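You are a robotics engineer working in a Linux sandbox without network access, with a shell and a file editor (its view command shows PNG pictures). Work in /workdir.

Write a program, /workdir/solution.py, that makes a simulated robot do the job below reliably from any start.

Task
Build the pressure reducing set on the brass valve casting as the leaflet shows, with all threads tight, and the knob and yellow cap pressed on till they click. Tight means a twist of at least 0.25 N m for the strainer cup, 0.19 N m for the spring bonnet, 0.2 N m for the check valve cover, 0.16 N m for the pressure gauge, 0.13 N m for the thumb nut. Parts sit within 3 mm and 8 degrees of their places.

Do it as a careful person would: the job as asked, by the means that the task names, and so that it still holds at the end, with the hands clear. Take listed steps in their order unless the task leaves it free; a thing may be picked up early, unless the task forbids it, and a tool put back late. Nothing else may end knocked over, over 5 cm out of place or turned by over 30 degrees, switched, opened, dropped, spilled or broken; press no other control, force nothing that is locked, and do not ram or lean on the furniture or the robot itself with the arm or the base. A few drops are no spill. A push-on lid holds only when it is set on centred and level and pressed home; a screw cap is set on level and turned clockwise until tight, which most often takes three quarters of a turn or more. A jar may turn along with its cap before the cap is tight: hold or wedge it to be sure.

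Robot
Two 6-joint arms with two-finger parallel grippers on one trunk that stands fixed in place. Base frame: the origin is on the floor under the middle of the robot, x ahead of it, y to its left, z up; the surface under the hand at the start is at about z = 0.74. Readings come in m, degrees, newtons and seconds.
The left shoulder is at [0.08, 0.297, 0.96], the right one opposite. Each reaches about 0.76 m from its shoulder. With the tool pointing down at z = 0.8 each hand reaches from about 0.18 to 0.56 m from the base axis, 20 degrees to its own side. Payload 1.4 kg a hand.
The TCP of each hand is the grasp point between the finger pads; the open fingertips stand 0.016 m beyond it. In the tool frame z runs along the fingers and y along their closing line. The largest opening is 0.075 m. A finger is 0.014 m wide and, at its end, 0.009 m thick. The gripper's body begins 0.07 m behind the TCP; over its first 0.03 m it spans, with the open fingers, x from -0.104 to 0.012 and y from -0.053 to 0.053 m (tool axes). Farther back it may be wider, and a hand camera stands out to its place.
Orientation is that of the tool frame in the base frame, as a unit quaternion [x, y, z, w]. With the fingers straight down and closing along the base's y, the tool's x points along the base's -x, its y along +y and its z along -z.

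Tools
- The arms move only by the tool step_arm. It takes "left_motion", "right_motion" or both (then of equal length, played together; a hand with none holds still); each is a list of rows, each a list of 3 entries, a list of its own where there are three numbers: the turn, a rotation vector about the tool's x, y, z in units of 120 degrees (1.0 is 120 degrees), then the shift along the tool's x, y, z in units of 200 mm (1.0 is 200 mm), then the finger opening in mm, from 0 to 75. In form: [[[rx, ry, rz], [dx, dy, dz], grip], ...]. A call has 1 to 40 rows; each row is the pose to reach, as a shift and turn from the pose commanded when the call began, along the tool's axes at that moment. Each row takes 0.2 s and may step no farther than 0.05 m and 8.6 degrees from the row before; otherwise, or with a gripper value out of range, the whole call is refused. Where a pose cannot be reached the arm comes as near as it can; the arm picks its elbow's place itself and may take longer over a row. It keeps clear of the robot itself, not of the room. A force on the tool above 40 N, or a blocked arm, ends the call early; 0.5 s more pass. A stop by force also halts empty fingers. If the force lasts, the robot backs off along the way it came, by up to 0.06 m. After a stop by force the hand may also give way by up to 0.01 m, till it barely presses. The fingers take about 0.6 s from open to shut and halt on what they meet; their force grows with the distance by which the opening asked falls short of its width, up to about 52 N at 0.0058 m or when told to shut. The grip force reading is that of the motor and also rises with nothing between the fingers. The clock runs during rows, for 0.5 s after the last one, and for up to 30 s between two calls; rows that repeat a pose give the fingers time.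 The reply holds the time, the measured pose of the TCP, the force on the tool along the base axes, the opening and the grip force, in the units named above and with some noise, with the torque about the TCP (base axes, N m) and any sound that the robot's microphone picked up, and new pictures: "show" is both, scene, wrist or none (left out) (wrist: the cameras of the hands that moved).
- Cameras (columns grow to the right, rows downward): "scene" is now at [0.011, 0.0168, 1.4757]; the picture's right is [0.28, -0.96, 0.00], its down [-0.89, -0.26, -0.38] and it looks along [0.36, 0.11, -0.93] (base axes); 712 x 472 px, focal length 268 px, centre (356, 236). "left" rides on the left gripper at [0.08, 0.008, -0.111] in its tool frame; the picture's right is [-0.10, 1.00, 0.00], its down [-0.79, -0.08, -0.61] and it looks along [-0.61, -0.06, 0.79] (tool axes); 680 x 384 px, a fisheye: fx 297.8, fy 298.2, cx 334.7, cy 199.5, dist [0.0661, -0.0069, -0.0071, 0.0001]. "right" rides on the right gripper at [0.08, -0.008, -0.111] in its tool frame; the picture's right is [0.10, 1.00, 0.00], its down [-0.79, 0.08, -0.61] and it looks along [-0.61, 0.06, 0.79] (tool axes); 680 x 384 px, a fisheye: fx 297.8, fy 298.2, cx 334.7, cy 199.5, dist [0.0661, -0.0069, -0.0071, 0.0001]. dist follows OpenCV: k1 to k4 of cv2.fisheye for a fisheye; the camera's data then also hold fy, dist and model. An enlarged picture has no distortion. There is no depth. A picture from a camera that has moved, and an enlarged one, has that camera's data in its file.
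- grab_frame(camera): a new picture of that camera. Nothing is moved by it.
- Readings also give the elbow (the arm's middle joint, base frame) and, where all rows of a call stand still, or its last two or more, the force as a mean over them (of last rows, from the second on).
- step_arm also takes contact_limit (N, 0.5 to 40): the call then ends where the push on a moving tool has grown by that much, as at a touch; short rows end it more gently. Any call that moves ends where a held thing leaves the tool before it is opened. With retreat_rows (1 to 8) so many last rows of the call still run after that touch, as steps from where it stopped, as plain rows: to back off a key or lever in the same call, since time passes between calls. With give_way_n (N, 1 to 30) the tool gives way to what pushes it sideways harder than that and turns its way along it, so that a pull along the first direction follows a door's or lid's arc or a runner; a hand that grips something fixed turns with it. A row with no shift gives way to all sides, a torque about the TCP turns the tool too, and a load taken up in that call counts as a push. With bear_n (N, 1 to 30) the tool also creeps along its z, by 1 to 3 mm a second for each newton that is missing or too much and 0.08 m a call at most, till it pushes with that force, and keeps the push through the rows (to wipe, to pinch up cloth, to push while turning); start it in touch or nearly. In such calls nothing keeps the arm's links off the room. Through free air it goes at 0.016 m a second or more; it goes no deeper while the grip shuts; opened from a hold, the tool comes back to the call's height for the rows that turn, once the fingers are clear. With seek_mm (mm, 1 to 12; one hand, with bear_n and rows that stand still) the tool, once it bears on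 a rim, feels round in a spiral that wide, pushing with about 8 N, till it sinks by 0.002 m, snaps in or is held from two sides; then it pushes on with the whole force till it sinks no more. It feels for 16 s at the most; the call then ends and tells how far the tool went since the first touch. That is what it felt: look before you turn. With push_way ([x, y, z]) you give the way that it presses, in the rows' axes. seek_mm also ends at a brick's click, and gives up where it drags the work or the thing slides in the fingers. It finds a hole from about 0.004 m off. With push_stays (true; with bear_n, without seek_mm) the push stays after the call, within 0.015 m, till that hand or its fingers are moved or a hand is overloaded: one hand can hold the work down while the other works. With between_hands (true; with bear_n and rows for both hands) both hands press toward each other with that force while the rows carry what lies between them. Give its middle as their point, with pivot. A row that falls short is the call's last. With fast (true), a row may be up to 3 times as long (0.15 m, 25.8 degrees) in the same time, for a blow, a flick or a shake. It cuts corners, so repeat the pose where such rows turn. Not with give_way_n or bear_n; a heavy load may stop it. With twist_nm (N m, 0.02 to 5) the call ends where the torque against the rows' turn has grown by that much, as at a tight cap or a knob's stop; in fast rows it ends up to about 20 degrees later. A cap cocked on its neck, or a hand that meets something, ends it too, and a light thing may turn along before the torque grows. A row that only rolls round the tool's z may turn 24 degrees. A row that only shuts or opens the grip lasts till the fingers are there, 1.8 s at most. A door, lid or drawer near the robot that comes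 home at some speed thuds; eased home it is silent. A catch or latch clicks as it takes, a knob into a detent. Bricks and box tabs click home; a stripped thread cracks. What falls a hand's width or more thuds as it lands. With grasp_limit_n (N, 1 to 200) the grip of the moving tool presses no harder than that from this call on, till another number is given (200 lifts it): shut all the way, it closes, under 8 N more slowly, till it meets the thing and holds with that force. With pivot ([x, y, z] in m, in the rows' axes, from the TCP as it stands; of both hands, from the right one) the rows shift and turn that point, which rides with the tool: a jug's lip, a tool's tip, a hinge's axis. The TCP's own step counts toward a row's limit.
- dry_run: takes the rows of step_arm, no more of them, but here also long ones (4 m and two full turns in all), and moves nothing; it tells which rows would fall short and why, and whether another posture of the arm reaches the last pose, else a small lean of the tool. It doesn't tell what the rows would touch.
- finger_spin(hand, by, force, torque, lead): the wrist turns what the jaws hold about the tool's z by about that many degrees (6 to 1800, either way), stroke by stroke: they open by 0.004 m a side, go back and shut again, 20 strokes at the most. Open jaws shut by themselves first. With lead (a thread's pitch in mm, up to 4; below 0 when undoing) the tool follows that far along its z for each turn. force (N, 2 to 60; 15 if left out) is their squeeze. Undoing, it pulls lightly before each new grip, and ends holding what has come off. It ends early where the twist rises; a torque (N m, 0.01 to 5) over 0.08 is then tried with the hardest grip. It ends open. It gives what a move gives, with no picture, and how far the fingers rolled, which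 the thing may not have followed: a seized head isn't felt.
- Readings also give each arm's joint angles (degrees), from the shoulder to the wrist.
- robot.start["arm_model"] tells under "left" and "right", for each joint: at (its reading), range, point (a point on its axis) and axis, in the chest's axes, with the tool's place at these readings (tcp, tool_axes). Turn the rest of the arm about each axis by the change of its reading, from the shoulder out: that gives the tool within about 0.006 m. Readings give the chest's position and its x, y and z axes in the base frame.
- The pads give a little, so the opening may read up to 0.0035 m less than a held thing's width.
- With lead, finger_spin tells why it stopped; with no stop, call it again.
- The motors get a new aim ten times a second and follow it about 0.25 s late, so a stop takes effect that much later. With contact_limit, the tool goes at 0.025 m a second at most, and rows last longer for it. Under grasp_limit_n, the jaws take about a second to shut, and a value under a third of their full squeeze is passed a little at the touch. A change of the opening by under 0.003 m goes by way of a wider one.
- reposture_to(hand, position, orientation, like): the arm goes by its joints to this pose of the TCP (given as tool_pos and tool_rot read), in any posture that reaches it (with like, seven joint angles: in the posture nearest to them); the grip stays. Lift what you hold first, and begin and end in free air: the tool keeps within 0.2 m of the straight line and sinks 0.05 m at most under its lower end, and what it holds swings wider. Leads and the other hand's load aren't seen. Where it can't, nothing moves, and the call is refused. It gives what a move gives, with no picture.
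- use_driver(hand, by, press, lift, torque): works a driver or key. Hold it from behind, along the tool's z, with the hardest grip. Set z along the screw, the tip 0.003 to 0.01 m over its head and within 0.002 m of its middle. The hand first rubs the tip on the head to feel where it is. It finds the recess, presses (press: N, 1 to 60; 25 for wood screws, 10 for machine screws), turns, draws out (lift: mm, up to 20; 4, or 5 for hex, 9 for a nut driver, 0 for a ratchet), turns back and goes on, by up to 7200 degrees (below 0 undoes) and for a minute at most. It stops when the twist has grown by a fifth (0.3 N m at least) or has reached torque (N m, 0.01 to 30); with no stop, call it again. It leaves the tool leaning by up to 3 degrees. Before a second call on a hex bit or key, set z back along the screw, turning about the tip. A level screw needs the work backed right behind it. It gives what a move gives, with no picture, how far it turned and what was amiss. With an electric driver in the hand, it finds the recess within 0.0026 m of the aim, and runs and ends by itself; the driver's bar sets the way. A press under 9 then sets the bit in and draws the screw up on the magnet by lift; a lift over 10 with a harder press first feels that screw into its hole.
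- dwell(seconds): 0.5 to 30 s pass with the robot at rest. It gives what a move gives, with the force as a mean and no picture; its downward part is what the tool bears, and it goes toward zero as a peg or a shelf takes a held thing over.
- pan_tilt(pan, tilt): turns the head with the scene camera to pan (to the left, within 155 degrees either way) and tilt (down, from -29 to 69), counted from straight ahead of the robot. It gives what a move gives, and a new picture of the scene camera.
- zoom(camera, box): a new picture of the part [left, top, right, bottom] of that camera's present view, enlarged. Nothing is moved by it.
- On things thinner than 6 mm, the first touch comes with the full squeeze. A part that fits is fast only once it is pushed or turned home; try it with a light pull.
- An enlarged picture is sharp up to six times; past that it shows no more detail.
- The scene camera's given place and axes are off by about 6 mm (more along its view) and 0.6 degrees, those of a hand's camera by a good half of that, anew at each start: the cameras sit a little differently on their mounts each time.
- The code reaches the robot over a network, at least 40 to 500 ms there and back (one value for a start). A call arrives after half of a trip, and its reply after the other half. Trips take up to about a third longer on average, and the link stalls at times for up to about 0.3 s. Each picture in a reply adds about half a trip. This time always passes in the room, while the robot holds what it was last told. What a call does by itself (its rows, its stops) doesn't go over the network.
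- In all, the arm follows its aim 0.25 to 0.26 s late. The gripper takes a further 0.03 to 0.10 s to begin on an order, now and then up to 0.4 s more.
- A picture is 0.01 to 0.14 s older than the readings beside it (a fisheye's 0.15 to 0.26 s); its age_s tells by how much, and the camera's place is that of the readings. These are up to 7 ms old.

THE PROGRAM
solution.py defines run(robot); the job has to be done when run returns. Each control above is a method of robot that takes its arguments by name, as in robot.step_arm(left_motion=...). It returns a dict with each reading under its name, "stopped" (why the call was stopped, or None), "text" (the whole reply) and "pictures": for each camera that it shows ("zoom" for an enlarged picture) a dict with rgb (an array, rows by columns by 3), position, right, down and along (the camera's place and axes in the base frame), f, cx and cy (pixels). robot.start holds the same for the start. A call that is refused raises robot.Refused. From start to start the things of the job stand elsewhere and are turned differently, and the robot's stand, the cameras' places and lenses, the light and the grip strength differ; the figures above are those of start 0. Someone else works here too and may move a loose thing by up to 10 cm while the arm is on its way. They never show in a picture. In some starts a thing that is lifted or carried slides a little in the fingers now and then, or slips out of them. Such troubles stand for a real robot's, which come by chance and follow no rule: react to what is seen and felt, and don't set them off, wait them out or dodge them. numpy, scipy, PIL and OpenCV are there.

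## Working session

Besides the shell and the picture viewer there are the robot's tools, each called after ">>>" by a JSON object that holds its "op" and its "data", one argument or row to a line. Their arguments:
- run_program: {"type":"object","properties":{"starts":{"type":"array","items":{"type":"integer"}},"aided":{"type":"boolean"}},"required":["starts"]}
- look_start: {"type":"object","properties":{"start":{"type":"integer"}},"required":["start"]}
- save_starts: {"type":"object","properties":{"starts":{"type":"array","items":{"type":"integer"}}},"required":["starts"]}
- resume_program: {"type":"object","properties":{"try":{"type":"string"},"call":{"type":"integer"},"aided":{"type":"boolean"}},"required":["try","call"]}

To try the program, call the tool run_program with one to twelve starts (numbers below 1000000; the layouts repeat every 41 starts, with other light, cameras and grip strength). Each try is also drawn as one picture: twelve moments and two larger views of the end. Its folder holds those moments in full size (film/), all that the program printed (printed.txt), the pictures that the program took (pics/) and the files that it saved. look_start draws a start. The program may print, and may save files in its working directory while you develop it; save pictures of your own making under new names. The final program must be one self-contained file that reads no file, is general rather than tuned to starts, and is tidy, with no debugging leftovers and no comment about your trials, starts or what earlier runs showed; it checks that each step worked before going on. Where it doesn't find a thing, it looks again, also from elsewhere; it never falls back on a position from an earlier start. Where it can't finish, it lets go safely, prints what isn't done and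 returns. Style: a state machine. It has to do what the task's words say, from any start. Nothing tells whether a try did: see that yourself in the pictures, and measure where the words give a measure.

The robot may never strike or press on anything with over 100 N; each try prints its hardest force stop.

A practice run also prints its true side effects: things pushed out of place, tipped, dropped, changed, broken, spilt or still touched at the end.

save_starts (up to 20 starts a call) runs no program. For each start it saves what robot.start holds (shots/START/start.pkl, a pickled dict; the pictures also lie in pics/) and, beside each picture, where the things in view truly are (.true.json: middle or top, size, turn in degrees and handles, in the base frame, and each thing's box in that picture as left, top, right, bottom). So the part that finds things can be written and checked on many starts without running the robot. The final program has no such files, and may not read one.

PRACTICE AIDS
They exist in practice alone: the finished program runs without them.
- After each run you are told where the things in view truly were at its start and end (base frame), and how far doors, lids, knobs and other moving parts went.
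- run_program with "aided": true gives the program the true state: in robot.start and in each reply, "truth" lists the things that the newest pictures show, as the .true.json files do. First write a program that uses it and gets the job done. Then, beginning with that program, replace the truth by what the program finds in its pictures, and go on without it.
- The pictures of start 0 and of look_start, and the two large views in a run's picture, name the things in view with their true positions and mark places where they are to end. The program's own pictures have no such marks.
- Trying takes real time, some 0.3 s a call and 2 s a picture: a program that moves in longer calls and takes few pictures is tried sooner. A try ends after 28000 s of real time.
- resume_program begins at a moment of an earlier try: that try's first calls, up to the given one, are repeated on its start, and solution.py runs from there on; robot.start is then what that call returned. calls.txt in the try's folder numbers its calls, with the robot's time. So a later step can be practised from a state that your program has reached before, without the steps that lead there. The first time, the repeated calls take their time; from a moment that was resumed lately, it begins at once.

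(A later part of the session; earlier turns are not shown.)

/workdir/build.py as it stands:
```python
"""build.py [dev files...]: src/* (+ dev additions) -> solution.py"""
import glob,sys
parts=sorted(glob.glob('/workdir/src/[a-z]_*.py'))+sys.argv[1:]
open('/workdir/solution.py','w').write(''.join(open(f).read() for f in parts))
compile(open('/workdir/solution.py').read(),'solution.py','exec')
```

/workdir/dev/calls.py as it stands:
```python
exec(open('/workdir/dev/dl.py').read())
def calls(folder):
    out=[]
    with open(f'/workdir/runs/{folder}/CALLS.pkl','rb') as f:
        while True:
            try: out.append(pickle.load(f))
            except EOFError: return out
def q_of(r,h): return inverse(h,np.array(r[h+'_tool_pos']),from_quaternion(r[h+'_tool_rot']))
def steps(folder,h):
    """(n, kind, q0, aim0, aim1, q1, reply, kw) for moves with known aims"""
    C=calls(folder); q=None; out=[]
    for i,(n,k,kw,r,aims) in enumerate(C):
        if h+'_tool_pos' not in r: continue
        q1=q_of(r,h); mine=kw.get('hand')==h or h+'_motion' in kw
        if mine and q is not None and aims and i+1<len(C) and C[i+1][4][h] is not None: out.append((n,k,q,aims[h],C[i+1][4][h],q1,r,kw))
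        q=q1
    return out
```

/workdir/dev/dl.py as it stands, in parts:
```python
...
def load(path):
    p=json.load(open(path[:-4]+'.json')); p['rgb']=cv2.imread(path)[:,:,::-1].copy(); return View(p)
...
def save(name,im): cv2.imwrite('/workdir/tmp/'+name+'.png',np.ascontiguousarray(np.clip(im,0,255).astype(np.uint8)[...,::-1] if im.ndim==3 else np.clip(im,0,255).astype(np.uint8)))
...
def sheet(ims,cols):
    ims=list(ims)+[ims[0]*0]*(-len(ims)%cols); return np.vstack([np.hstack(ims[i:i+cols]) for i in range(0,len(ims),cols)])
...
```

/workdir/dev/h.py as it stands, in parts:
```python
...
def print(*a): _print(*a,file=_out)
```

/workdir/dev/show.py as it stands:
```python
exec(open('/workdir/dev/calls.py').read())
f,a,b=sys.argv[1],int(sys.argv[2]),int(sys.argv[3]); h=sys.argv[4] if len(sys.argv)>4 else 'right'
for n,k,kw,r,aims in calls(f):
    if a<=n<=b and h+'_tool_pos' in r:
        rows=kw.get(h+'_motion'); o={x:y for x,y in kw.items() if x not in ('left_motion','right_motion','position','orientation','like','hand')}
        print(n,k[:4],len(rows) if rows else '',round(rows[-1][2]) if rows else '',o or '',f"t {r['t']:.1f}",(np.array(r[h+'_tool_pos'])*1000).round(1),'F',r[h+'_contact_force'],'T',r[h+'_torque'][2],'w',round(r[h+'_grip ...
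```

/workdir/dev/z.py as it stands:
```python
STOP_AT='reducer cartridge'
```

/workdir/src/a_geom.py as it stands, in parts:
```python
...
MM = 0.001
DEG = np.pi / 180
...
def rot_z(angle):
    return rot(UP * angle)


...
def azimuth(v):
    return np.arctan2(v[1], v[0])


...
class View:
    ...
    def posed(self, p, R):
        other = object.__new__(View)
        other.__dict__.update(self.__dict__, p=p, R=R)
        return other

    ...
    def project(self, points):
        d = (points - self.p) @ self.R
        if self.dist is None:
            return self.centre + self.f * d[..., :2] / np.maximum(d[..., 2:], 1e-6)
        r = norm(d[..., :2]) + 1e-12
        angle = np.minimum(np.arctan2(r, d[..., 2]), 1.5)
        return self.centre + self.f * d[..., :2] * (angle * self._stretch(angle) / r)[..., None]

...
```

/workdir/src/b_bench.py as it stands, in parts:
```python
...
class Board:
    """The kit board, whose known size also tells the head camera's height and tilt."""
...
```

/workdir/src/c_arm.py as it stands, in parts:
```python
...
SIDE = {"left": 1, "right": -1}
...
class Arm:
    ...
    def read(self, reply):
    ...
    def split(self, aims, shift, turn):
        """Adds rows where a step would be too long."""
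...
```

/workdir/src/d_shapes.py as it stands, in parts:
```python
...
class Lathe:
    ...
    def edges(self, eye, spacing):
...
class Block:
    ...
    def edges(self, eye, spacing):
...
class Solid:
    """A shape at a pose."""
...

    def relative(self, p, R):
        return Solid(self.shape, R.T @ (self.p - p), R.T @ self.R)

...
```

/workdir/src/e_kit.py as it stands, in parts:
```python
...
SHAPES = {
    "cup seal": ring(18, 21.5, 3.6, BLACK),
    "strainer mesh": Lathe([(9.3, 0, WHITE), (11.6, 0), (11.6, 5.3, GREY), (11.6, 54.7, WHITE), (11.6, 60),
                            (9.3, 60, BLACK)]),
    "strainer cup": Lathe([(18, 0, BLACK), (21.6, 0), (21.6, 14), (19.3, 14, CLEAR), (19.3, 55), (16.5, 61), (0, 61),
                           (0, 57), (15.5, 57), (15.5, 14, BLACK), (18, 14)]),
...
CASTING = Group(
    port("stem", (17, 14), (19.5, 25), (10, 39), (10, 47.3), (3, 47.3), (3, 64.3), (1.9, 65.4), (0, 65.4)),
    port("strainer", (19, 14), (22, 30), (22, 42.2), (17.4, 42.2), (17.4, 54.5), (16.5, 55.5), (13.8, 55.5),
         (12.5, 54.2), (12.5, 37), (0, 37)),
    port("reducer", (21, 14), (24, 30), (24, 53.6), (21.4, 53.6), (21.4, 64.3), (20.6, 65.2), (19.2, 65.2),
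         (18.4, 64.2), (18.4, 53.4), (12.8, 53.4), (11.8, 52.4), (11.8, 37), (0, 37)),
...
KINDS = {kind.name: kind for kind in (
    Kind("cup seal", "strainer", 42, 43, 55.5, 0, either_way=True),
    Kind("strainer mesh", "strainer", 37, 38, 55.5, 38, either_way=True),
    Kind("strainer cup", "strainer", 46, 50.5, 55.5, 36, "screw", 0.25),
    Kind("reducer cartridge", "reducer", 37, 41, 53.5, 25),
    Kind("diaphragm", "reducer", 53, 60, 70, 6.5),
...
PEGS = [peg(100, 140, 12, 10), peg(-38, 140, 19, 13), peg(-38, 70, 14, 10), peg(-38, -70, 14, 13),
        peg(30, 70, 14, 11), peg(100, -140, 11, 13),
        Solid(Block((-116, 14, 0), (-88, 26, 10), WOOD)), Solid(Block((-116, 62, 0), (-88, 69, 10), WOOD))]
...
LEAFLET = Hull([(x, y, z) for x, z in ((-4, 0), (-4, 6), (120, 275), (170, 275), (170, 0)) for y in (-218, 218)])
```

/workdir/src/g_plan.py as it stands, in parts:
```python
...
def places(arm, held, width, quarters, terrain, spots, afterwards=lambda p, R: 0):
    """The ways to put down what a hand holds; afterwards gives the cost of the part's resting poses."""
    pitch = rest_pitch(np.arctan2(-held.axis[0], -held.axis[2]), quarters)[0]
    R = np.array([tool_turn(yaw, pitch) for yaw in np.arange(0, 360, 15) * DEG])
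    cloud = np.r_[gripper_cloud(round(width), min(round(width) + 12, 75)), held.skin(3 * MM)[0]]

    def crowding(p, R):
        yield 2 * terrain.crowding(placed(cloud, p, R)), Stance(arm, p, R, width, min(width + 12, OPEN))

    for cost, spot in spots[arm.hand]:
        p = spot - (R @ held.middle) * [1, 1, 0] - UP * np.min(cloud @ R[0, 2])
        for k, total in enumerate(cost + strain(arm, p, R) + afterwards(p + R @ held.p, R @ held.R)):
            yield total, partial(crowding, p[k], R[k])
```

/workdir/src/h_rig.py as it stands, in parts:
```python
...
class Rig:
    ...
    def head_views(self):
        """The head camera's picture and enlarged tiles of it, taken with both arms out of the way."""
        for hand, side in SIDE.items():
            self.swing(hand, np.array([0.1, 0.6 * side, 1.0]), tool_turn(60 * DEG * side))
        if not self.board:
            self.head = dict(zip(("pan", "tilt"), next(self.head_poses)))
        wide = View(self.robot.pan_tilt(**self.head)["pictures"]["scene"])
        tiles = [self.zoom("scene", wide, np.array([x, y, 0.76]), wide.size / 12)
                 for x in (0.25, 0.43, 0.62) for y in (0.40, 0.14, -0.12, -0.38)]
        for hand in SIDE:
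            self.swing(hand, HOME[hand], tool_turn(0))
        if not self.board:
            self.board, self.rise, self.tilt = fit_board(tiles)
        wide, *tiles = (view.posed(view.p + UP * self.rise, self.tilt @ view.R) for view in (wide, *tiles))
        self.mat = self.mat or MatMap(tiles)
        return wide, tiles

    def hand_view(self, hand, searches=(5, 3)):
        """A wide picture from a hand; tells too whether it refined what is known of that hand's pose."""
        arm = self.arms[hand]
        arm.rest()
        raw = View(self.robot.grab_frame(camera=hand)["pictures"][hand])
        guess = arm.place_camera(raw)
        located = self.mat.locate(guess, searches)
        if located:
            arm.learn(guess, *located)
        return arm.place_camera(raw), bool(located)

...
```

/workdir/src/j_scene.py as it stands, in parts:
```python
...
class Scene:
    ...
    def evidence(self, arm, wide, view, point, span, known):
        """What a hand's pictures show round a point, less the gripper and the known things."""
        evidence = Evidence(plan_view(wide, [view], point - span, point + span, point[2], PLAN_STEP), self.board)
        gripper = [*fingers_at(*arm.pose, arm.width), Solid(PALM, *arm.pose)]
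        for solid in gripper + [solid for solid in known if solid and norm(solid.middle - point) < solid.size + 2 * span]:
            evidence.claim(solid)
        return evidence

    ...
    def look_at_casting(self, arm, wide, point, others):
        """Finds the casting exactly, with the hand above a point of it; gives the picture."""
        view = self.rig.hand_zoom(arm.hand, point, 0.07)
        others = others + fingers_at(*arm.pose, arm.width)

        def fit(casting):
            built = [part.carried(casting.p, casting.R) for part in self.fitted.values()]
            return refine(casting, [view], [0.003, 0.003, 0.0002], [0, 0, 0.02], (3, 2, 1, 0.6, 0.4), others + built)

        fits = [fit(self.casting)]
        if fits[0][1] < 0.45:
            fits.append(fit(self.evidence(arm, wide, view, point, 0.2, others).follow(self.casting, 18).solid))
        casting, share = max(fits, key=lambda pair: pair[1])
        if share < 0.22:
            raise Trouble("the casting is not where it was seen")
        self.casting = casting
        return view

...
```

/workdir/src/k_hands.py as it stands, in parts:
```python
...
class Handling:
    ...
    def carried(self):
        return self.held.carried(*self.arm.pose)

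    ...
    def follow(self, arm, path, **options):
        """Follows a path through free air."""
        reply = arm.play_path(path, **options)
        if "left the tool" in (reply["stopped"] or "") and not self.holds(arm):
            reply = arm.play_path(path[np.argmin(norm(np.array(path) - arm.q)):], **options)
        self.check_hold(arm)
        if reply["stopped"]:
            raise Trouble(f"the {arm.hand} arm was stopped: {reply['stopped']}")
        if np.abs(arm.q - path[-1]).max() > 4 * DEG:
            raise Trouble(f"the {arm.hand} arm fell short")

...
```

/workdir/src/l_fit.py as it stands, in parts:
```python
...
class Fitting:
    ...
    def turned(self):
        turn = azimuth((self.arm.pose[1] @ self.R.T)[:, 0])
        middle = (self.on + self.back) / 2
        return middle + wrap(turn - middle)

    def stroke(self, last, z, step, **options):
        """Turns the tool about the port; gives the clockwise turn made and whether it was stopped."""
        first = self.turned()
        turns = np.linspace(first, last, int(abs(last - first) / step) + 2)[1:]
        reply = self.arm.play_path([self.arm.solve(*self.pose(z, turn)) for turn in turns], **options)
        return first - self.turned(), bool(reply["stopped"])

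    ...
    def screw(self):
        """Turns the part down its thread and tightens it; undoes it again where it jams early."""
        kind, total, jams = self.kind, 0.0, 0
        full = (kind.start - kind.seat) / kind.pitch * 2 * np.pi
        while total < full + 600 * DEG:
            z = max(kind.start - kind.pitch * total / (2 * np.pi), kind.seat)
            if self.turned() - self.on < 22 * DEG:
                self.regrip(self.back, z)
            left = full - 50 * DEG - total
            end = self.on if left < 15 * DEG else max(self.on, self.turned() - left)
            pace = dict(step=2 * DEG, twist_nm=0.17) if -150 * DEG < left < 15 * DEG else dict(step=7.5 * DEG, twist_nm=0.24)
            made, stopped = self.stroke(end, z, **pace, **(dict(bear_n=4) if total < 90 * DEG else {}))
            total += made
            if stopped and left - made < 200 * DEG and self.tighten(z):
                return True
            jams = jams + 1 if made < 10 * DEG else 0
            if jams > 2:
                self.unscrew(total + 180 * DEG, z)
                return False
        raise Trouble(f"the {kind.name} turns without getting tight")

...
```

View /workdir/tmp/m.png

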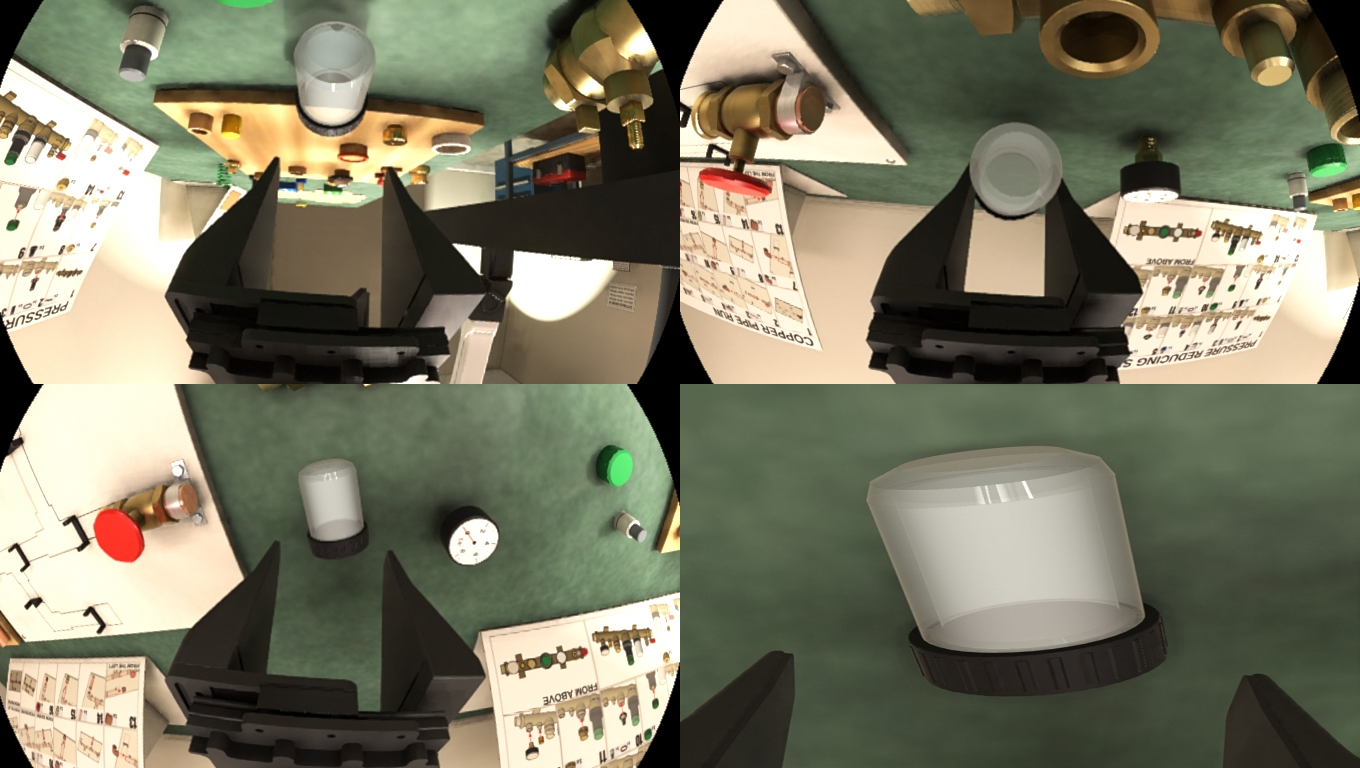

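```bash
cd /workdir; sed -i 's/np.arctan2(-held.axis\[0\], -held.axis\[2\])/np.arctan2(held.axis[0], -held.axis[2])/' src/g_plan.py; python3 - <<'E'
exec(open('/workdir/dev/calls.py').read())
import collections
for f in ('025_start1','025_start5','025_start12','025_start19'):
  for h in SIDE:
    for n,k,q0,a0,a1,q1,r,kw in steps(f,h):
        if np.abs(a1-q1).max()>2.0*DEG and not r['stopped']: print(f,h,n,k,kw.get('fast'),(a1-q0)/DEG,(a1-q1)/DEG,r[h+'_tool_pos'])
E
python3 dev/show.py 025_start19 318 336
```

```text
025_start1 left 34 step_arm True [-40.64  19.31 -23.11  29.94  -0.26  -0.7 ] [ 0.13  1.81 -2.31  0.83  0.37  0.13] [0.3126, 0.0722, 0.9492]
025_start1 left 227 step_arm True [ 65.09 -41.61  26.4   15.61   1.56  20.  ] [-0.78 -2.37  1.91  0.45 -0.08 -0.51] [0.2972, 0.3656, 0.9703]
025_start1 right 4 step_arm True [-123.44    1.54   -7.2     6.7     0.67  -63.33] [-0.48  1.88 -2.32  0.09  0.35 -0.51] [0.0994, -0.5915, 0.9999]
025_start1 right 38 step_arm True [  0.25  19.8  -23.35   4.77  -0.89   0.11] [ 0.31  1.13 -2.59  1.85 -0.42  0.16] [0.3776, -0.3997, 0.9538]
025_start1 right 80 step_arm True [ 68.76  35.61 -12.79 -22.91   1.73  23.88] [ 0.66  1.02 -2.74  1.86  0.28  0.91] [0.2914, -0.0151, 0.8082]
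025_start1 right 143 step_arm True [ 67.4   33.82 -14.42 -20.09   1.03  22.7 ] [-0.3  -1.49  4.07 -2.09 -0.19  0.05] [0.2959, 0.0014, 0.844]
025_start5 left 75 step_arm True [ 66.55  11.27 -21.22  10.55   0.09   6.52] [ 0.73  1.02 -2.69  2.01 -0.37  1.08] [0.1102, 0.596, 0.9955]
025_start5 left 103 step_arm True [-68.17   9.82 -20.84  10.97  -1.34  -0.68] [ 0.04  1.65 -2.16  1.43  0.17 -0.24] [0.3429, -0.0602, 0.8175]
025_start5 left 157 step_arm None [ -0.28   9.84 -10.3    5.27   0.76   0.19] [-0.07  1.79 -2.56  1.33  0.13  0.11] [0.5991, 0.4214, 0.8136]
025_start5 left 215 reposture_to None [ -0.5   10.26 -15.4   10.02   0.45  -0.63] [-0.26  1.84 -2.31  1.46  0.22 -0.4 ] [0.5655, 0.4824, 0.8277]
025_start5 left 221 step_arm True [-77.35 -10.62   4.47   6.12  -1.93 133.29] [ 0.02 -1.44  2.8  -1.16 -0.06  0.61] [0.3448, -0.0616, 0.877]
025_start5 right 64 step_arm None [ 0.54 -4.14  6.16 -1.12  0.25  0.81] [ 0.25 -1.17  0.94  3.34  0.11  0.85] [0.4917, -0.1476, 0.7938]
025_start5 right 65 step_arm None [ 0.68 -3.76  5.78  1.87 -0.03  1.1 ] [ 0.5  -1.17  0.98  3.86 -0.29  0.33] [0.479, -0.1506, 0.7937]
025_start5 right 66 step_arm None [ 0.78 -3.63  5.53  1.79 -0.61  0.5 ] [ 0.51 -1.13  0.89  3.75 -0.77  0.21] [0.4664, -0.1534, 0.7934]
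025_start5 right 67 step_arm None [ 0.74 -3.49  5.21  1.81 -0.87  0.33] [ 0.4  -1.55  1.69  3.53 -0.77  0.32] [0.4575, -0.155, 0.7935]
025_start5 right 68 step_arm None [ 0.57 -3.84  5.83  1.69 -0.84  0.58] [ 0.25 -1.35  1.28  3.71 -0.92  0.26] [0.4446, -0.1581, 0.7932]
025_start5 right 69 step_arm None [ 0.3  -3.58  5.26  1.97 -0.86  0.22] [ 0.23 -1.37  1.32  3.78 -1.    0.31] [0.4341, -0.1622, 0.7931]
025_start5 right 70 step_arm None [ 0.25 -2.45  3.23  2.95 -0.97  0.45] [ 0.2  -1.39  1.38  3.71 -1.08  0.4 ] [0.4286, -0.1641, 0.7931]
025_start12 left 77 step_arm None [-0.17  1.38  0.44 -0.92  0.04 -0.03] [-0.46  1.37  0.78 -2.34 -0.46 -0.12] [0.3128, -0.0417, 0.7609]
025_start12 left 394 step_arm True [-68.17 -13.36  23.    -9.7   -1.97  -8.38] [-0.35 -2.    1.87  0.06 -0.14 -0.5 ] [0.3094, 0.3608, 0.9709]
025_start19 left 34 step_arm True [-41.25  17.88 -21.19  29.28   0.96  -0.87] [-0.06  1.55 -2.29  1.37  0.58 -0.05] [0.3199, 0.0772, 0.95]
025_start19 left 183 step_arm True [ -39.9   -12.05   17.15   -9.44   -5.83 -122.79] [ 0.02 -1.72  2.29 -1.17 -0.2  -0.27] [0.3309, -0.0962, 0.8572]
025_start19 left 247 step_arm True [-55.67  -6.21   0.85   3.89  -1.57 -40.99] [-0.   -1.65  2.22 -1.21  0.24 -0.53] [0.3309, -0.0999, 0.8489]
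025_start19 right 56 step_arm True [ 14.27  44.78 -35.06  -9.69   1.12  31.15] [-0.09  1.03 -2.63  1.66  0.21  0.22] [0.4844, -0.2993, 0.8443]
025_start19 right 64 step_arm None [-0.44 -3.29  5.63 -0.57  0.4  -0.59] [-0.38 -0.7   1.27  3.51  0.41 -0.65] [0.4823, -0.3017, 0.7963]
025_start19 right 65 step_arm None [-0.49 -3.09  5.63  2.15  0.42 -0.78] [-0.46 -0.73  1.3   4.34  0.66 -0.62] [0.4715, -0.3025, 0.7959]
025_start19 right 66 step_arm None [-0.53 -3.03  5.45  2.5   0.71 -0.76] [-0.54 -0.99  1.76  4.13  0.92 -0.51] [0.4609, -0.303, 0.7957]
025_start19 right 67 step_arm None [-0.56 -3.22  5.74  2.39  0.86 -0.55] [-0.51 -0.93  1.65  4.28  1.07 -0.14] [0.4492, -0.304, 0.7955]
025_start19 right 68 step_arm None [-0.52 -3.1   5.48  2.65  1.04  0.66] [-0.52 -0.91  1.71  4.33  1.18  0.44] [0.438, -0.304, 0.7956]
025_start19 right 69 step_arm None [-0.32 -3.01  5.35  2.8   1.17  0.84] [-0.27 -0.98  1.85  4.28  1.18  0.66] [0.4269, -0.304, 0.7955]
025_start19 right 70 step_arm None [ 0.33 -1.7   3.06  3.78  1.18  0.9 ] [ 0.12 -0.69  1.39  4.56  1.22  0.69] [0.4219, -0.3025, 0.7956]
025_start19 right 140 step_arm None [ 0.07  2.28  0.78 -2.08 -0.58  0.5 ] [ 0.03  2.31  0.64 -1.87 -0.57  0.46] [0.3647, -0.2856, 0.8101]
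318 step 3 0 {'bear_n': 22.5} t 449.2 [ 369.3 -277.2  839.1] F [-3.7, 0.7, 23.6] T 0.11 w 36.8 55.1 roll -114.6  
319 step 3 0 {'bear_n': 22.5} t 450.5 [ 369.3 -277.2  839. ] F [-4.2, 1.5, 24.5] T 0.37 w 36.8 54.6 roll -114.2  
320 step 3 0 {'bear_n': 22.5} t 451.7 [ 369.2 -277.1  838.9] F [-6.2, 0.8, 23.3] T 0.37 w 37.1 55.3 roll -113.2  
321 step 3 0 {'bear_n': 22.5} t 452.9 [ 369.5 -277.2  838.5] F [-7.9, -0.1, 24.6] T 0.47 w 37.1 55.5 roll -111.9  
322 step 3 0 {'bear_n': 22.5} t 454.2 [ 369.5 -277.2  838.5] F [-8.1, 0.7, 24.5] T 0.48 w 37.1 54.7 roll -110.6  
323 step 3 0 {'bear_n': 22.5} t 455.4 [ 369.6 -277.1  838.5] F [-8.8, 0.8, 23.9] T 0.57 w 37.1 55.4 roll -109.2  
324 repo    t 456.3 [ 369.4 -276.9  841. ] F [-0.6, 0.1, 3.2] T 0.1 w 37.1 54.7 roll -109.2  
325 repo    t 457.1 [ 369.5 -276.9  841.3] F [-1.9, 1.1, 0.2] T 0.09 w 37.1 54.5 roll -109.2  
326 step 2 46  t 458.4 [ 369.4 -276.5  841.3] F [-0.6, 1.1, -0.2] T -0.03 w 45.8 0.1 roll -109.2  
327 step 6 46  t 460.2 [ 369.9 -276.2  892.6] F [0.3, -0.8, -2.7] T 0.03 w 45.8 0.1 roll -109.3  
328 step 1 75  t 461.3 [ 370.8 -276.7  893.2] F [-0.7, 0.5, -1.2] T -0.02 w 75.1 0.1 roll -109.3  
329 dwel   {'seconds': 0.5} t 462.4 [ 370.9 -276.6  893.3] F [1.3, 0.7, -2.2] T 0.0 w 75.1 0.1 roll -109.3  
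331 dwel   {'seconds': 0.5} t 464.1 [ 371.  -276.6  893.5] F [-0.4, -0.3, -1.4] T -0.01 w 75.1 0.1 roll -109.3  
333 dwel   {'seconds': 0.5} t 467.9 [ 371.3 -276.7  893.7] F [-0.4, 0.6, -1.9] T 0.01 w 75.1 0.1 roll -109.3  
335 repo    t 469.4 [ 371.3 -276.7  893.5] F [-0.4, -0.9, 0.3] T -0.03 w 75.1 0.0 roll -109.3  
336 step 1 75  t 470.3 [ 371.3 -276.7  893.4] F [0.1, 0.4, 0.1] T 0.01 w 75.1 0.1 roll -109.3  
```

```bash
cd /workdir; sed -i 's/np.abs(arm.q - path\[-1\]).max() > 4 \* DEG/np.abs(arm.q - path[-1]).max() > 9 * DEG/' src/k_hands.py
cat > dev/rp.py <<'E'
"""replay helpers"""
exec(open('/workdir/dev/calls.py').read())
@lru_cache(maxsize=None)
def picmap(folder):
    ns=[n for n,k,*_ in calls(folder) if k in('grab_frame','zoom','pan_tilt')]
    fs=sorted((f for f in glob.glob(f'/workdir/runs/{folder}/pics/*.png') if not os.path.basename(f).startswith('000')),key=lambda f:int(os.path.basename(f).split('_')[0]))
    assert abs(len(ns)-len(fs))<2,(len(ns),len(fs)); return dict(zip(ns,fs))
def recs(folder): return pickle.load(open(f'/workdir/runs/{folder}/REC.pkl','rb'))
def view_of(folder,r,key):
    n,p,R=r['views'][key]; return load(picmap(folder)[n]).posed(p,R)
def fitted_of(r):
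    c=Solid(CASTING,*r['casting']); return c,{n:Solid(SHAPES[n],[KINDS[n].port,0,KINDS[n].seat],rot_z(np.pi)).carried(c.p,c.R) for n in r['fitted']}
def draw(v,*solids,others=(),colours=((255,0,255),(255,255,0),(0,255,255),(255,80,0)),sp=2*MM):
    im=v.rgb.copy()
    for s,c in zip(solids,itertools.cycle(colours)):
        for u in np.clip(v.project(s.edges(v.p,sp,others)[0]),-99,9999): cv2.circle(im,(int(u[0]*16),int(u[1]*16)),14,c,-1,cv2.LINE_AA,4)
    return im
def label(im,t): cv2.putText(im,t,(3,16),0,0.55,(255,255,0),2); return im
def fit(im,w=450,h=254): return cv2.resize(im,(w,h),interpolation=cv2.INTER_AREA)
E
rm -f tmp/m.png; python3 - <<'E'
exec(open('/workdir/dev/rp.py').read())
f='025_start19'; R=[r for r in recs(f) if r['tag']=='port']
ims=[]
for r in R[-2:]:
    c=Solid(CASTING,*r['casting']); print(azimuth(c.R[:,0])/DEG,c.p,r['truth'].get('valve casting'))
    for k in('wide','zoom'): v=view_of(f,r,k); print(v.rgb.shape); ims.append(cv2.resize(draw(v,c),(680,384)))
save('m',sheet(ims,2))
E
```

```text
-16.08342719025541 [ 0.42 -0.3   0.74] {'name': 'valve casting', 'centre': [0.423, -0.302, 0.773], 'size': [0.325, 0.072, 0.066], 'yaw': -16.0, 'tilt': 0, 'foot_top_z': [0.74, 0.806]}
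(384, 680, 3)
(680, 680, 3)
-27.26713321768266 [ 0.42 -0.31  0.74] {'name': 'valve casting', 'centre': [0.419, -0.312, 0.773], 'size': [0.325, 0.072, 0.066], 'yaw': -30.0, 'tilt': 0, 'foot_top_z': [0.74, 0.806]}
(384, 680, 3)
(680, 680, 3)
```

View /workdir/tmp/m.png

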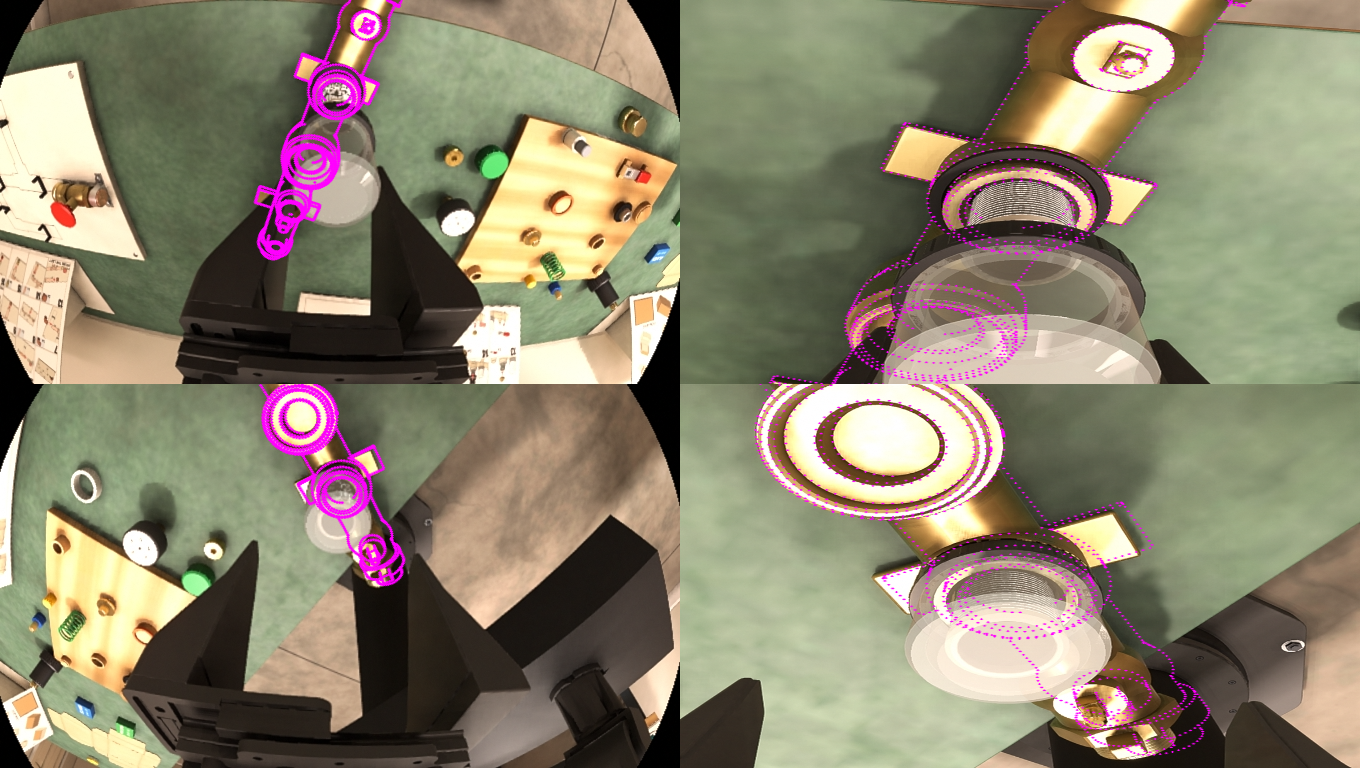

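```bash
cd /workdir; python3 dev/show.py 025_start19 305 319 | cut -c1-260;  python3 dev/show.py 025_start5 282 306| cut -c1-260; python3 - <<'E'
exec(open('/workdir/dev/calls.py').read())
for f in ('025_start19','025_start5','025_start1'):
  last=None
  for n,k,kw,r,a in calls(f):
    t={o['name']:o for o in r.get('truth') or []}
    if 'valve casting' in t:
        x=(t['valve casting']['centre'],t['valve casting']['yaw'])
        if x!=last: print(f,n,k,x); last=x
E
```

```text
305 step 1 47  t 410.9 [ 365.3 -285.3  841.2] F [2.8, -0.5, -1.8] T 0.07 w 46.3 0.0 roll 112.4  
306 step 17 47 {'fast': True} t 415.1 [ 367.5 -280.6  842. ] F [4.2, 1.8, -0.4] T -0.08 w 46.3 0.0 roll -116.3  
307 repo    t 416.0 [ 367.2 -280.1  841.8] F [0.3, 1.8, -1.3] T 0.04 w 46.3 0.2 roll -116.0  
308 step 1 0 {'grasp_limit_n': 200} t 417.5 [ 367.7 -279.9  841.9] F [1.7, 1.3, 0.1] T -0.04 w 37.0 55.1 roll -116.1  
309 step 24 0 {'twist_nm': 0.24} t 426.4 [ 367.3 -288.8  838.1] F [1.1, -0.3, 0.5] T 0.09 w 37.1 55.0 roll 45.7  
310 step 35 0 {'twist_nm': 0.17} t 435.4 [ 365.3 -285.5  840.2] F [6.3, -2.1, -0.4] T 0.27 w 37.1 54.8 roll 111.4  
311 step 1 47  t 436.4 [ 365.7 -285.5  840.3] F [4.7, -0.8, -0.8] T 0.06 w 47.2 0.1 roll 112.9  
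312 step 17 47 {'fast': True} t 440.6 [ 368.  -278.5  841.6] F [3.2, 1.3, 0.1] T -0.05 w 47.2 0.0 roll -115.9  
313 repo    t 441.5 [ 367.  -281.3  841.9] F [2.1, 0.8, -1.0] T -0.03 w 47.2 0.1 roll -116.2  
314 repo    t 442.4 [ 367.3 -280.   841.5] F [-1.2, -0.7, 0.3] T 0.06 w 47.2 0.0 roll -116.1  
315 step 1 0 {'grasp_limit_n': 200} t 443.9 [ 368.  -279.8  841.5] F [-1.2, 0.3, -0.2] T 0.06 w 36.8 54.5 roll -116.2  
316 step 40 0 {'twist_nm': 0.17} t 446.1 [ 369.1 -277.2  841.8] F [2.0, 1.7, 1.2] T -0.25 w 36.8 54.9 roll -114.9 stopped in row 2 (right hand): the torque grew by the amount asked; the commanded pose is now the measured one 
317 step 6 0 {'bear_n': 22.5} t 448.0 [ 369.4 -277.3  839.4] F [-2.0, 2.0, 22.1] T -0.17 w 36.8 54.3 roll -114.8  
318 step 3 0 {'bear_n': 22.5} t 449.2 [ 369.3 -277.2  839.1] F [-3.7, 0.7, 23.6] T 0.11 w 36.8 55.1 roll -114.6  
319 step 3 0 {'bear_n': 22.5} t 450.5 [ 369.3 -277.2  839. ] F [-4.2, 1.5, 24.5] T 0.37 w 36.8 54.6 roll -114.2  
282 step 1 47  t 381.3 [ 440.8 -104.7  841.2] F [4.5, 1.1, 0.2] T -0.01 w 46.9 0.1 roll 112.7  
283 step 17 47 {'fast': True} t 385.5 [ 438.  -101.   842.6] F [3.3, 3.0, -0.7] T -0.04 w 46.9 0.1 roll -116.0  
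284 repo    t 386.4 [ 437.7 -102.1  842.1] F [1.7, 2.7, -0.7] T -0.01 w 46.9 0.1 roll -116.0  
285 step 1 0 {'grasp_limit_n': 200} t 387.9 [ 437.9 -101.8  842.2] F [2.5, 3.7, 0.4] T -0.07 w 36.8 54.9 roll -116.3  
286 step 26 0 {'twist_nm': 0.24} t 395.7 [ 443.4 -104.7  839.6] F [7.6, 3.4, 0.6] T 0.06 w 36.8 55.0 roll 62.2  
287 step 26 0 {'twist_nm': 0.17} t 402.2 [ 440.6 -104.9  840.3] F [5.3, 0.3, 0.6] T 0.31 w 36.8 55.5 roll 111.1  
288 step 1 47  t 403.3 [ 440.2 -105.2  840.7] F [3.3, 1.0, -0.1] T 0.06 w 46.7 0.0 roll 112.4  
289 step 16 47 {'fast': True} t 407.3 [ 438.3 -101.5  842.2] F [3.1, 2.5, -0.8] T -0.02 w 46.7 0.0 roll -115.9  
290 repo    t 408.1 [ 437.5 -102.5  841.9] F [2.7, 2.5, -0.7] T -0.02 w 46.7 0.0 roll -115.9  
291 step 1 0 {'grasp_limit_n': 200} t 409.2 [ 437.9 -102.   841.9] F [3.1, 3.2, -0.4] T -0.05 w 36.9 55.9 roll -116.0  
292 step 40 0 {'twist_nm': 0.17} t 411.4 [ 438.3 -100.3  841.7] F [2.8, 3.3, 0.4] T -0.18 w 36.9 55.9 roll -114.6 stopped in row 3 (right hand): the torque grew by the amount asked; the commanded pose is now the measured one 
293 step 6 0 {'bear_n': 22.5} t 413.3 [ 438.4 -100.5  839.5] F [0.5, 2.3, 14.6] T -0.18 w 36.9 56.0 roll -114.6  
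294 step 3 0 {'bear_n': 22.5} t 414.6 [ 438.4 -100.5  838.7] F [-2.3, 1.0, 19.1] T 0.06 w 36.9 55.7 roll -114.4  
295 step 3 0 {'bear_n': 22.5} t 415.8 [ 438.4 -100.3  838.3] F [-5.6, -1.8, 21.4] T 0.24 w 36.9 56.3 roll -113.8  
296 step 3 0 {'bear_n': 22.5} t 417.1 [ 438.4 -100.2  838.1] F [-5.7, -0.6, 20.5] T 0.28 w 36.9 55.8 roll -112.6  
297 step 3 0 {'bear_n': 22.5} t 418.4 [ 438.4 -100.1  837.9] F [-7.0, -2.6, 22.0] T 0.26 w 36.9 56.2 roll -111.0  
298 step 3 0 {'bear_n': 22.5} t 419.6 [ 438.4 -100.1  837.8] F [-6.3, -1.9, 22.1] T 0.32 w 36.9 55.9 roll -109.8  
299 step 3 0 {'bear_n': 22.5} t 420.9 [ 438.2 -100.1  837.6] F [-8.5, -1.5, 22.7] T 0.32 w 36.9 55.9 roll -108.2  
300 step 3 0 {'bear_n': 22.5} t 422.1 [ 438.3 -100.   837.5] F [-7.4, -2.8, 23.3] T 0.41 w 36.9 56.0 roll -106.6  
301 step 3 0 {'bear_n': 22.5} t 423.4 [438.3 -99.9 837.5] F [-7.9, -2.2, 23.7] T 0.46 w 36.9 56.1 roll -105.5  
302 step 3 0 {'bear_n': 22.5} t 424.6 [438.7 -99.7 837.5] F [-7.5, -0.1, 23.1] T 0.48 w 36.9 55.7 roll -104.4  
303 step 3 0 {'bear_n': 22.5} t 425.9 [438.6 -99.7 837.4] F [-7.0, -0.3, 23.4] T 0.52 w 36.9 56.0 roll -103.4  
304 repo    t 426.8 [438.7 -99.5 840.9] F [-1.1, -0.4, 0.6] T 0.05 w 36.9 55.6 roll -103.6  
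305 repo    t 427.6 [438.5 -99.  841.2] F [-0.9, 0.2, 1.2] T 0.09 w 36.9 56.4 roll -103.5  
306 step 2 46  t 428.7 [438.5 -99.1 841.2] F [0.6, 1.1, 0.6] T -0.02 w 45.8 0.0 roll -103.5  
025_start19 1 reposture_to ([0.484, -0.299, 0.773], -16.0)
025_start19 64 step_arm ([0.483, -0.299, 0.774], -16.0)
025_start19 65 step_arm ([0.473, -0.3, 0.773], -16.0)
025_start19 66 step_arm ([0.462, -0.301, 0.773], -16.0)
025_start19 67 step_arm ([0.45, -0.302, 0.773], -15.0)
025_start19 68 step_arm ([0.439, -0.302, 0.773], -16.0)
025_start19 69 step_arm ([0.428, -0.302, 0.773], -16.0)
025_start19 70 step_arm ([0.423, -0.302, 0.773], -16.0)
025_start19 310 step_arm ([0.419, -0.313, 0.773], -29.0)
025_start19 311 step_arm ([0.419, -0.314, 0.773], -29.0)
025_start19 315 step_arm ([0.418, -0.314, 0.773], -29.0)
025_start19 316 step_arm ([0.419, -0.312, 0.773], -30.0)
025_start5 1 reposture_to ([0.498, -0.149, 0.773], -99.0)
025_start5 63 step_arm ([0.497, -0.149, 0.774], -99.0)
025_start5 64 step_arm ([0.496, -0.149, 0.775], -99.0)
025_start5 65 step_arm ([0.483, -0.151, 0.775], -100.0)
025_start5 66 step_arm ([0.47, -0.154, 0.775], -100.0)
025_start5 67 step_arm ([0.461, -0.155, 0.775], -99.0)
025_start5 68 step_arm ([0.449, -0.159, 0.775], -99.0)
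025_start5 69 step_arm ([0.438, -0.162, 0.775], -99.0)
025_start5 70 step_arm ([0.433, -0.164, 0.774], -99.0)
025_start5 72 step_arm ([0.432, -0.164, 0.773], -99.0)
025_start5 276 step_arm ([0.431, -0.164, 0.773], -99.0)
025_start5 292 step_arm ([0.429, -0.162, 0.773], -101.0)
025_start5 302 step_arm ([0.429, -0.162, 0.773], -102.0)
025_start1 1 reposture_to ([0.465, -0.198, 0.773], 86.0)
025_start1 275 step_arm ([0.466, -0.198, 0.773], 86.0)
025_start1 302 step_arm ([0.467, -0.198, 0.773], 86.0)
025_start1 305 step_arm ([0.467, -0.198, 0.773], 85.0)
```

```bash
cd /workdir; python3 - <<'E'
f='src/j_scene.py'; s=open(f).read()
old=s[s.index("        fits = [fit(self.casting)]"):s.index("        if share < 0.22:")]
new='''        casting, share = fit(self.casting)
        if share < 0.45:
            found = self.evidence(arm, wide, view, point, 0.2, others).follow(self.casting, 18).solid
            casting, share = max(fit(found), (casting, share), key=lambda pair: pair[1])
        while share < 0.58:
            pivots = [point + casting.R[:, 0] * way * 0.06 for way in (-1, 1)]
            other, met = max((fit(casting.turned(pivot, rot_z(turn * DEG))) for pivot in pivots for turn in (-2.5, 2.5)),
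                             key=lambda pair: pair[1])
            if met < share + 0.03:
                break
            casting, share = other, met
'''
s=s.replace(old,new); open(f,'w').write(s)
f='src/d_shapes.py'; s=open(f).read()
s=s.replace('''    def relative(self, p, R):''','''    def turned(self, pivot, R):
        return Solid(self.shape, pivot + R @ (self.p - pivot), R @ self.R)

    def relative(self, p, R):''')
open(f,'w').write(s)
f='src/l_fit.py'; s=open(f).read()
old=s[s.index("            pace = dict(step=2"):s.index("            total += made")]
new='''            pace = dict(step=7.5 * DEG, twist_nm=0.24)
            if total < 90 * DEG:
                pace.update(bear_n=4)
            elif -150 * DEG < left < 15 * DEG:
                pace.update(step=2 * DEG, twist_nm=0.17, bear_n=60 * kind.torque)
            made, stopped = self.stroke(end, z, **pace)
'''
s=s.replace(old,new); open(f,'w').write(s)
E
cat >> dev/rp.py <<'E'
class FakeArm:
    def __init__(s,hand,p,R,w): s.hand,s.pose,s.width=hand,(p,R),w
class FakeRig:
    def __init__(s,f,r): s.f,s.r=f,r
    def hand_view(s,*a): return view_of(s.f,s.r,'wide'),True
    def hand_zoom(s,*a): return view_of(s.f,s.r,'zoom')
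def scene_of(f,r):
    S=object.__new__(Scene); S.rig=FakeRig(f,r); S.board=Board(*r['board']); S.casting=Solid(CASTING,*r['casting']); S.leaflet=r['leaflet'] and Solid(LEAFLET,*r['leaflet'])
    S.fitted={n:Solid(SHAPES[n],[KINDS[n].port,0,KINDS[n].seat],rot_z(np.pi)) for n in r['fitted']}; S.loose={n:Solid(SHAPES[n],*v) for n,v in r['loose'].items()}
    S.pegs=[p.carried(S.board.centre,rot_z(S.board.yaw)) for p in PEGS]; S.reserved=[]; return S
E
python3 - <<'E'
exec(open('/workdir/dev/rp.py').read())
_r=refine
def refine(*a,**k):
    o=_r(*a,**k); print(f'{o[1]:.2f}/{azimuth(o[0].R[:,0])/DEG:.1f}',end=' '); return o
for f in ('025_start19','025_start5','025_start1'):
  for r in [r for r in recs(f) if r['tag']=='port'][-3:]:
    S=scene_of(f,r); S.casting=Solid(CASTING,*r['was']); t=time.time(); k=KINDS[r['kind']]
    S.look_at_casting(FakeArm('right',*r['arms']['right']),view_of(f,r,'wide'),r['point'],[Solid(k.shape,[k.port,0,k.seat]).carried(S.casting.p,S.casting.R)]); print(f,r['truth']['valve casting']['yaw'],f'{time.time()-t:.1f}s')
E
```

```text
0.57/-16.1 0.29/-18.3 0.29/-13.9 0.40/-18.5 0.41/-14.0 025_start19 -16.0 3.2s
0.43/-16.1 0.36/-16.1 0.30/-17.9 0.29/-13.6 0.25/-18.8 0.29/-13.8 025_start19 -16.0 4.5s
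0.16/-16.6 0.46/-27.3 0.26/-29.4 0.25/-25.1 0.57/-30.6 0.42/-24.5 0.34/-32.6 0.32/-28.7 0.46/-32.9 0.46/-27.5 025_start19 -30.0 7.7s
0.59/-99.3 025_start5 -99.0 0.7s
0.38/-98.8 0.57/-99.3 0.34/-101.5 0.32/-96.6 0.45/-101.7 0.46/-97.1 025_start5 -99.0 4.6s
0.30/-99.5 0.47/-101.6 0.29/-104.0 0.37/-99.2 0.41/-103.7 0.39/-99.1 025_start5 -102.0 4.7s
0.52/86.3 0.34/84.1 0.31/88.6 0.43/83.9 0.41/88.5 025_start1 86.0 3.1s
0.47/86.2 0.32/83.9 0.31/88.5 0.45/83.9 0.41/88.2 025_start1 86.0 2.6s
0.58/85.7 0.38/83.4 0.31/87.9 0.48/83.7 0.52/87.9 025_start1 85.0 3.0s
```

```bash
cd /workdir; python3 - <<'E'
f='src/j_scene.py'; s=open(f).read()
old=s[s.index("        casting, share = fit(self.casting)"):s.index("        if share < 0.22:")]
new='''        casting, share = fit(self.casting)
        if share < 0.45:
            found = self.evidence(arm, wide, view, point, 0.2, others).follow(self.casting, 18).solid
            casting, share, was = *max(fit(found), (casting, share), key=lambda pair: pair[1]), 0
            while was + 0.03 < share < 0.55:
                starts = [casting.turned(point + casting.R[:, 0] * along, rot_z(turn * DEG))
                          for along in (-0.06, 0.06) for turn in (-2.5, 2.5)]
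                casting, share, was = *max(*map(fit, starts), (casting, share), key=lambda pair: pair[1]), share
'''
s=s.replace(old,new); open(f,'w').write(s)
E
echo "" > dev/z.py; python3 build.py dev/h.py dev/y.py dev/z.py
```

```text
(no output)
```

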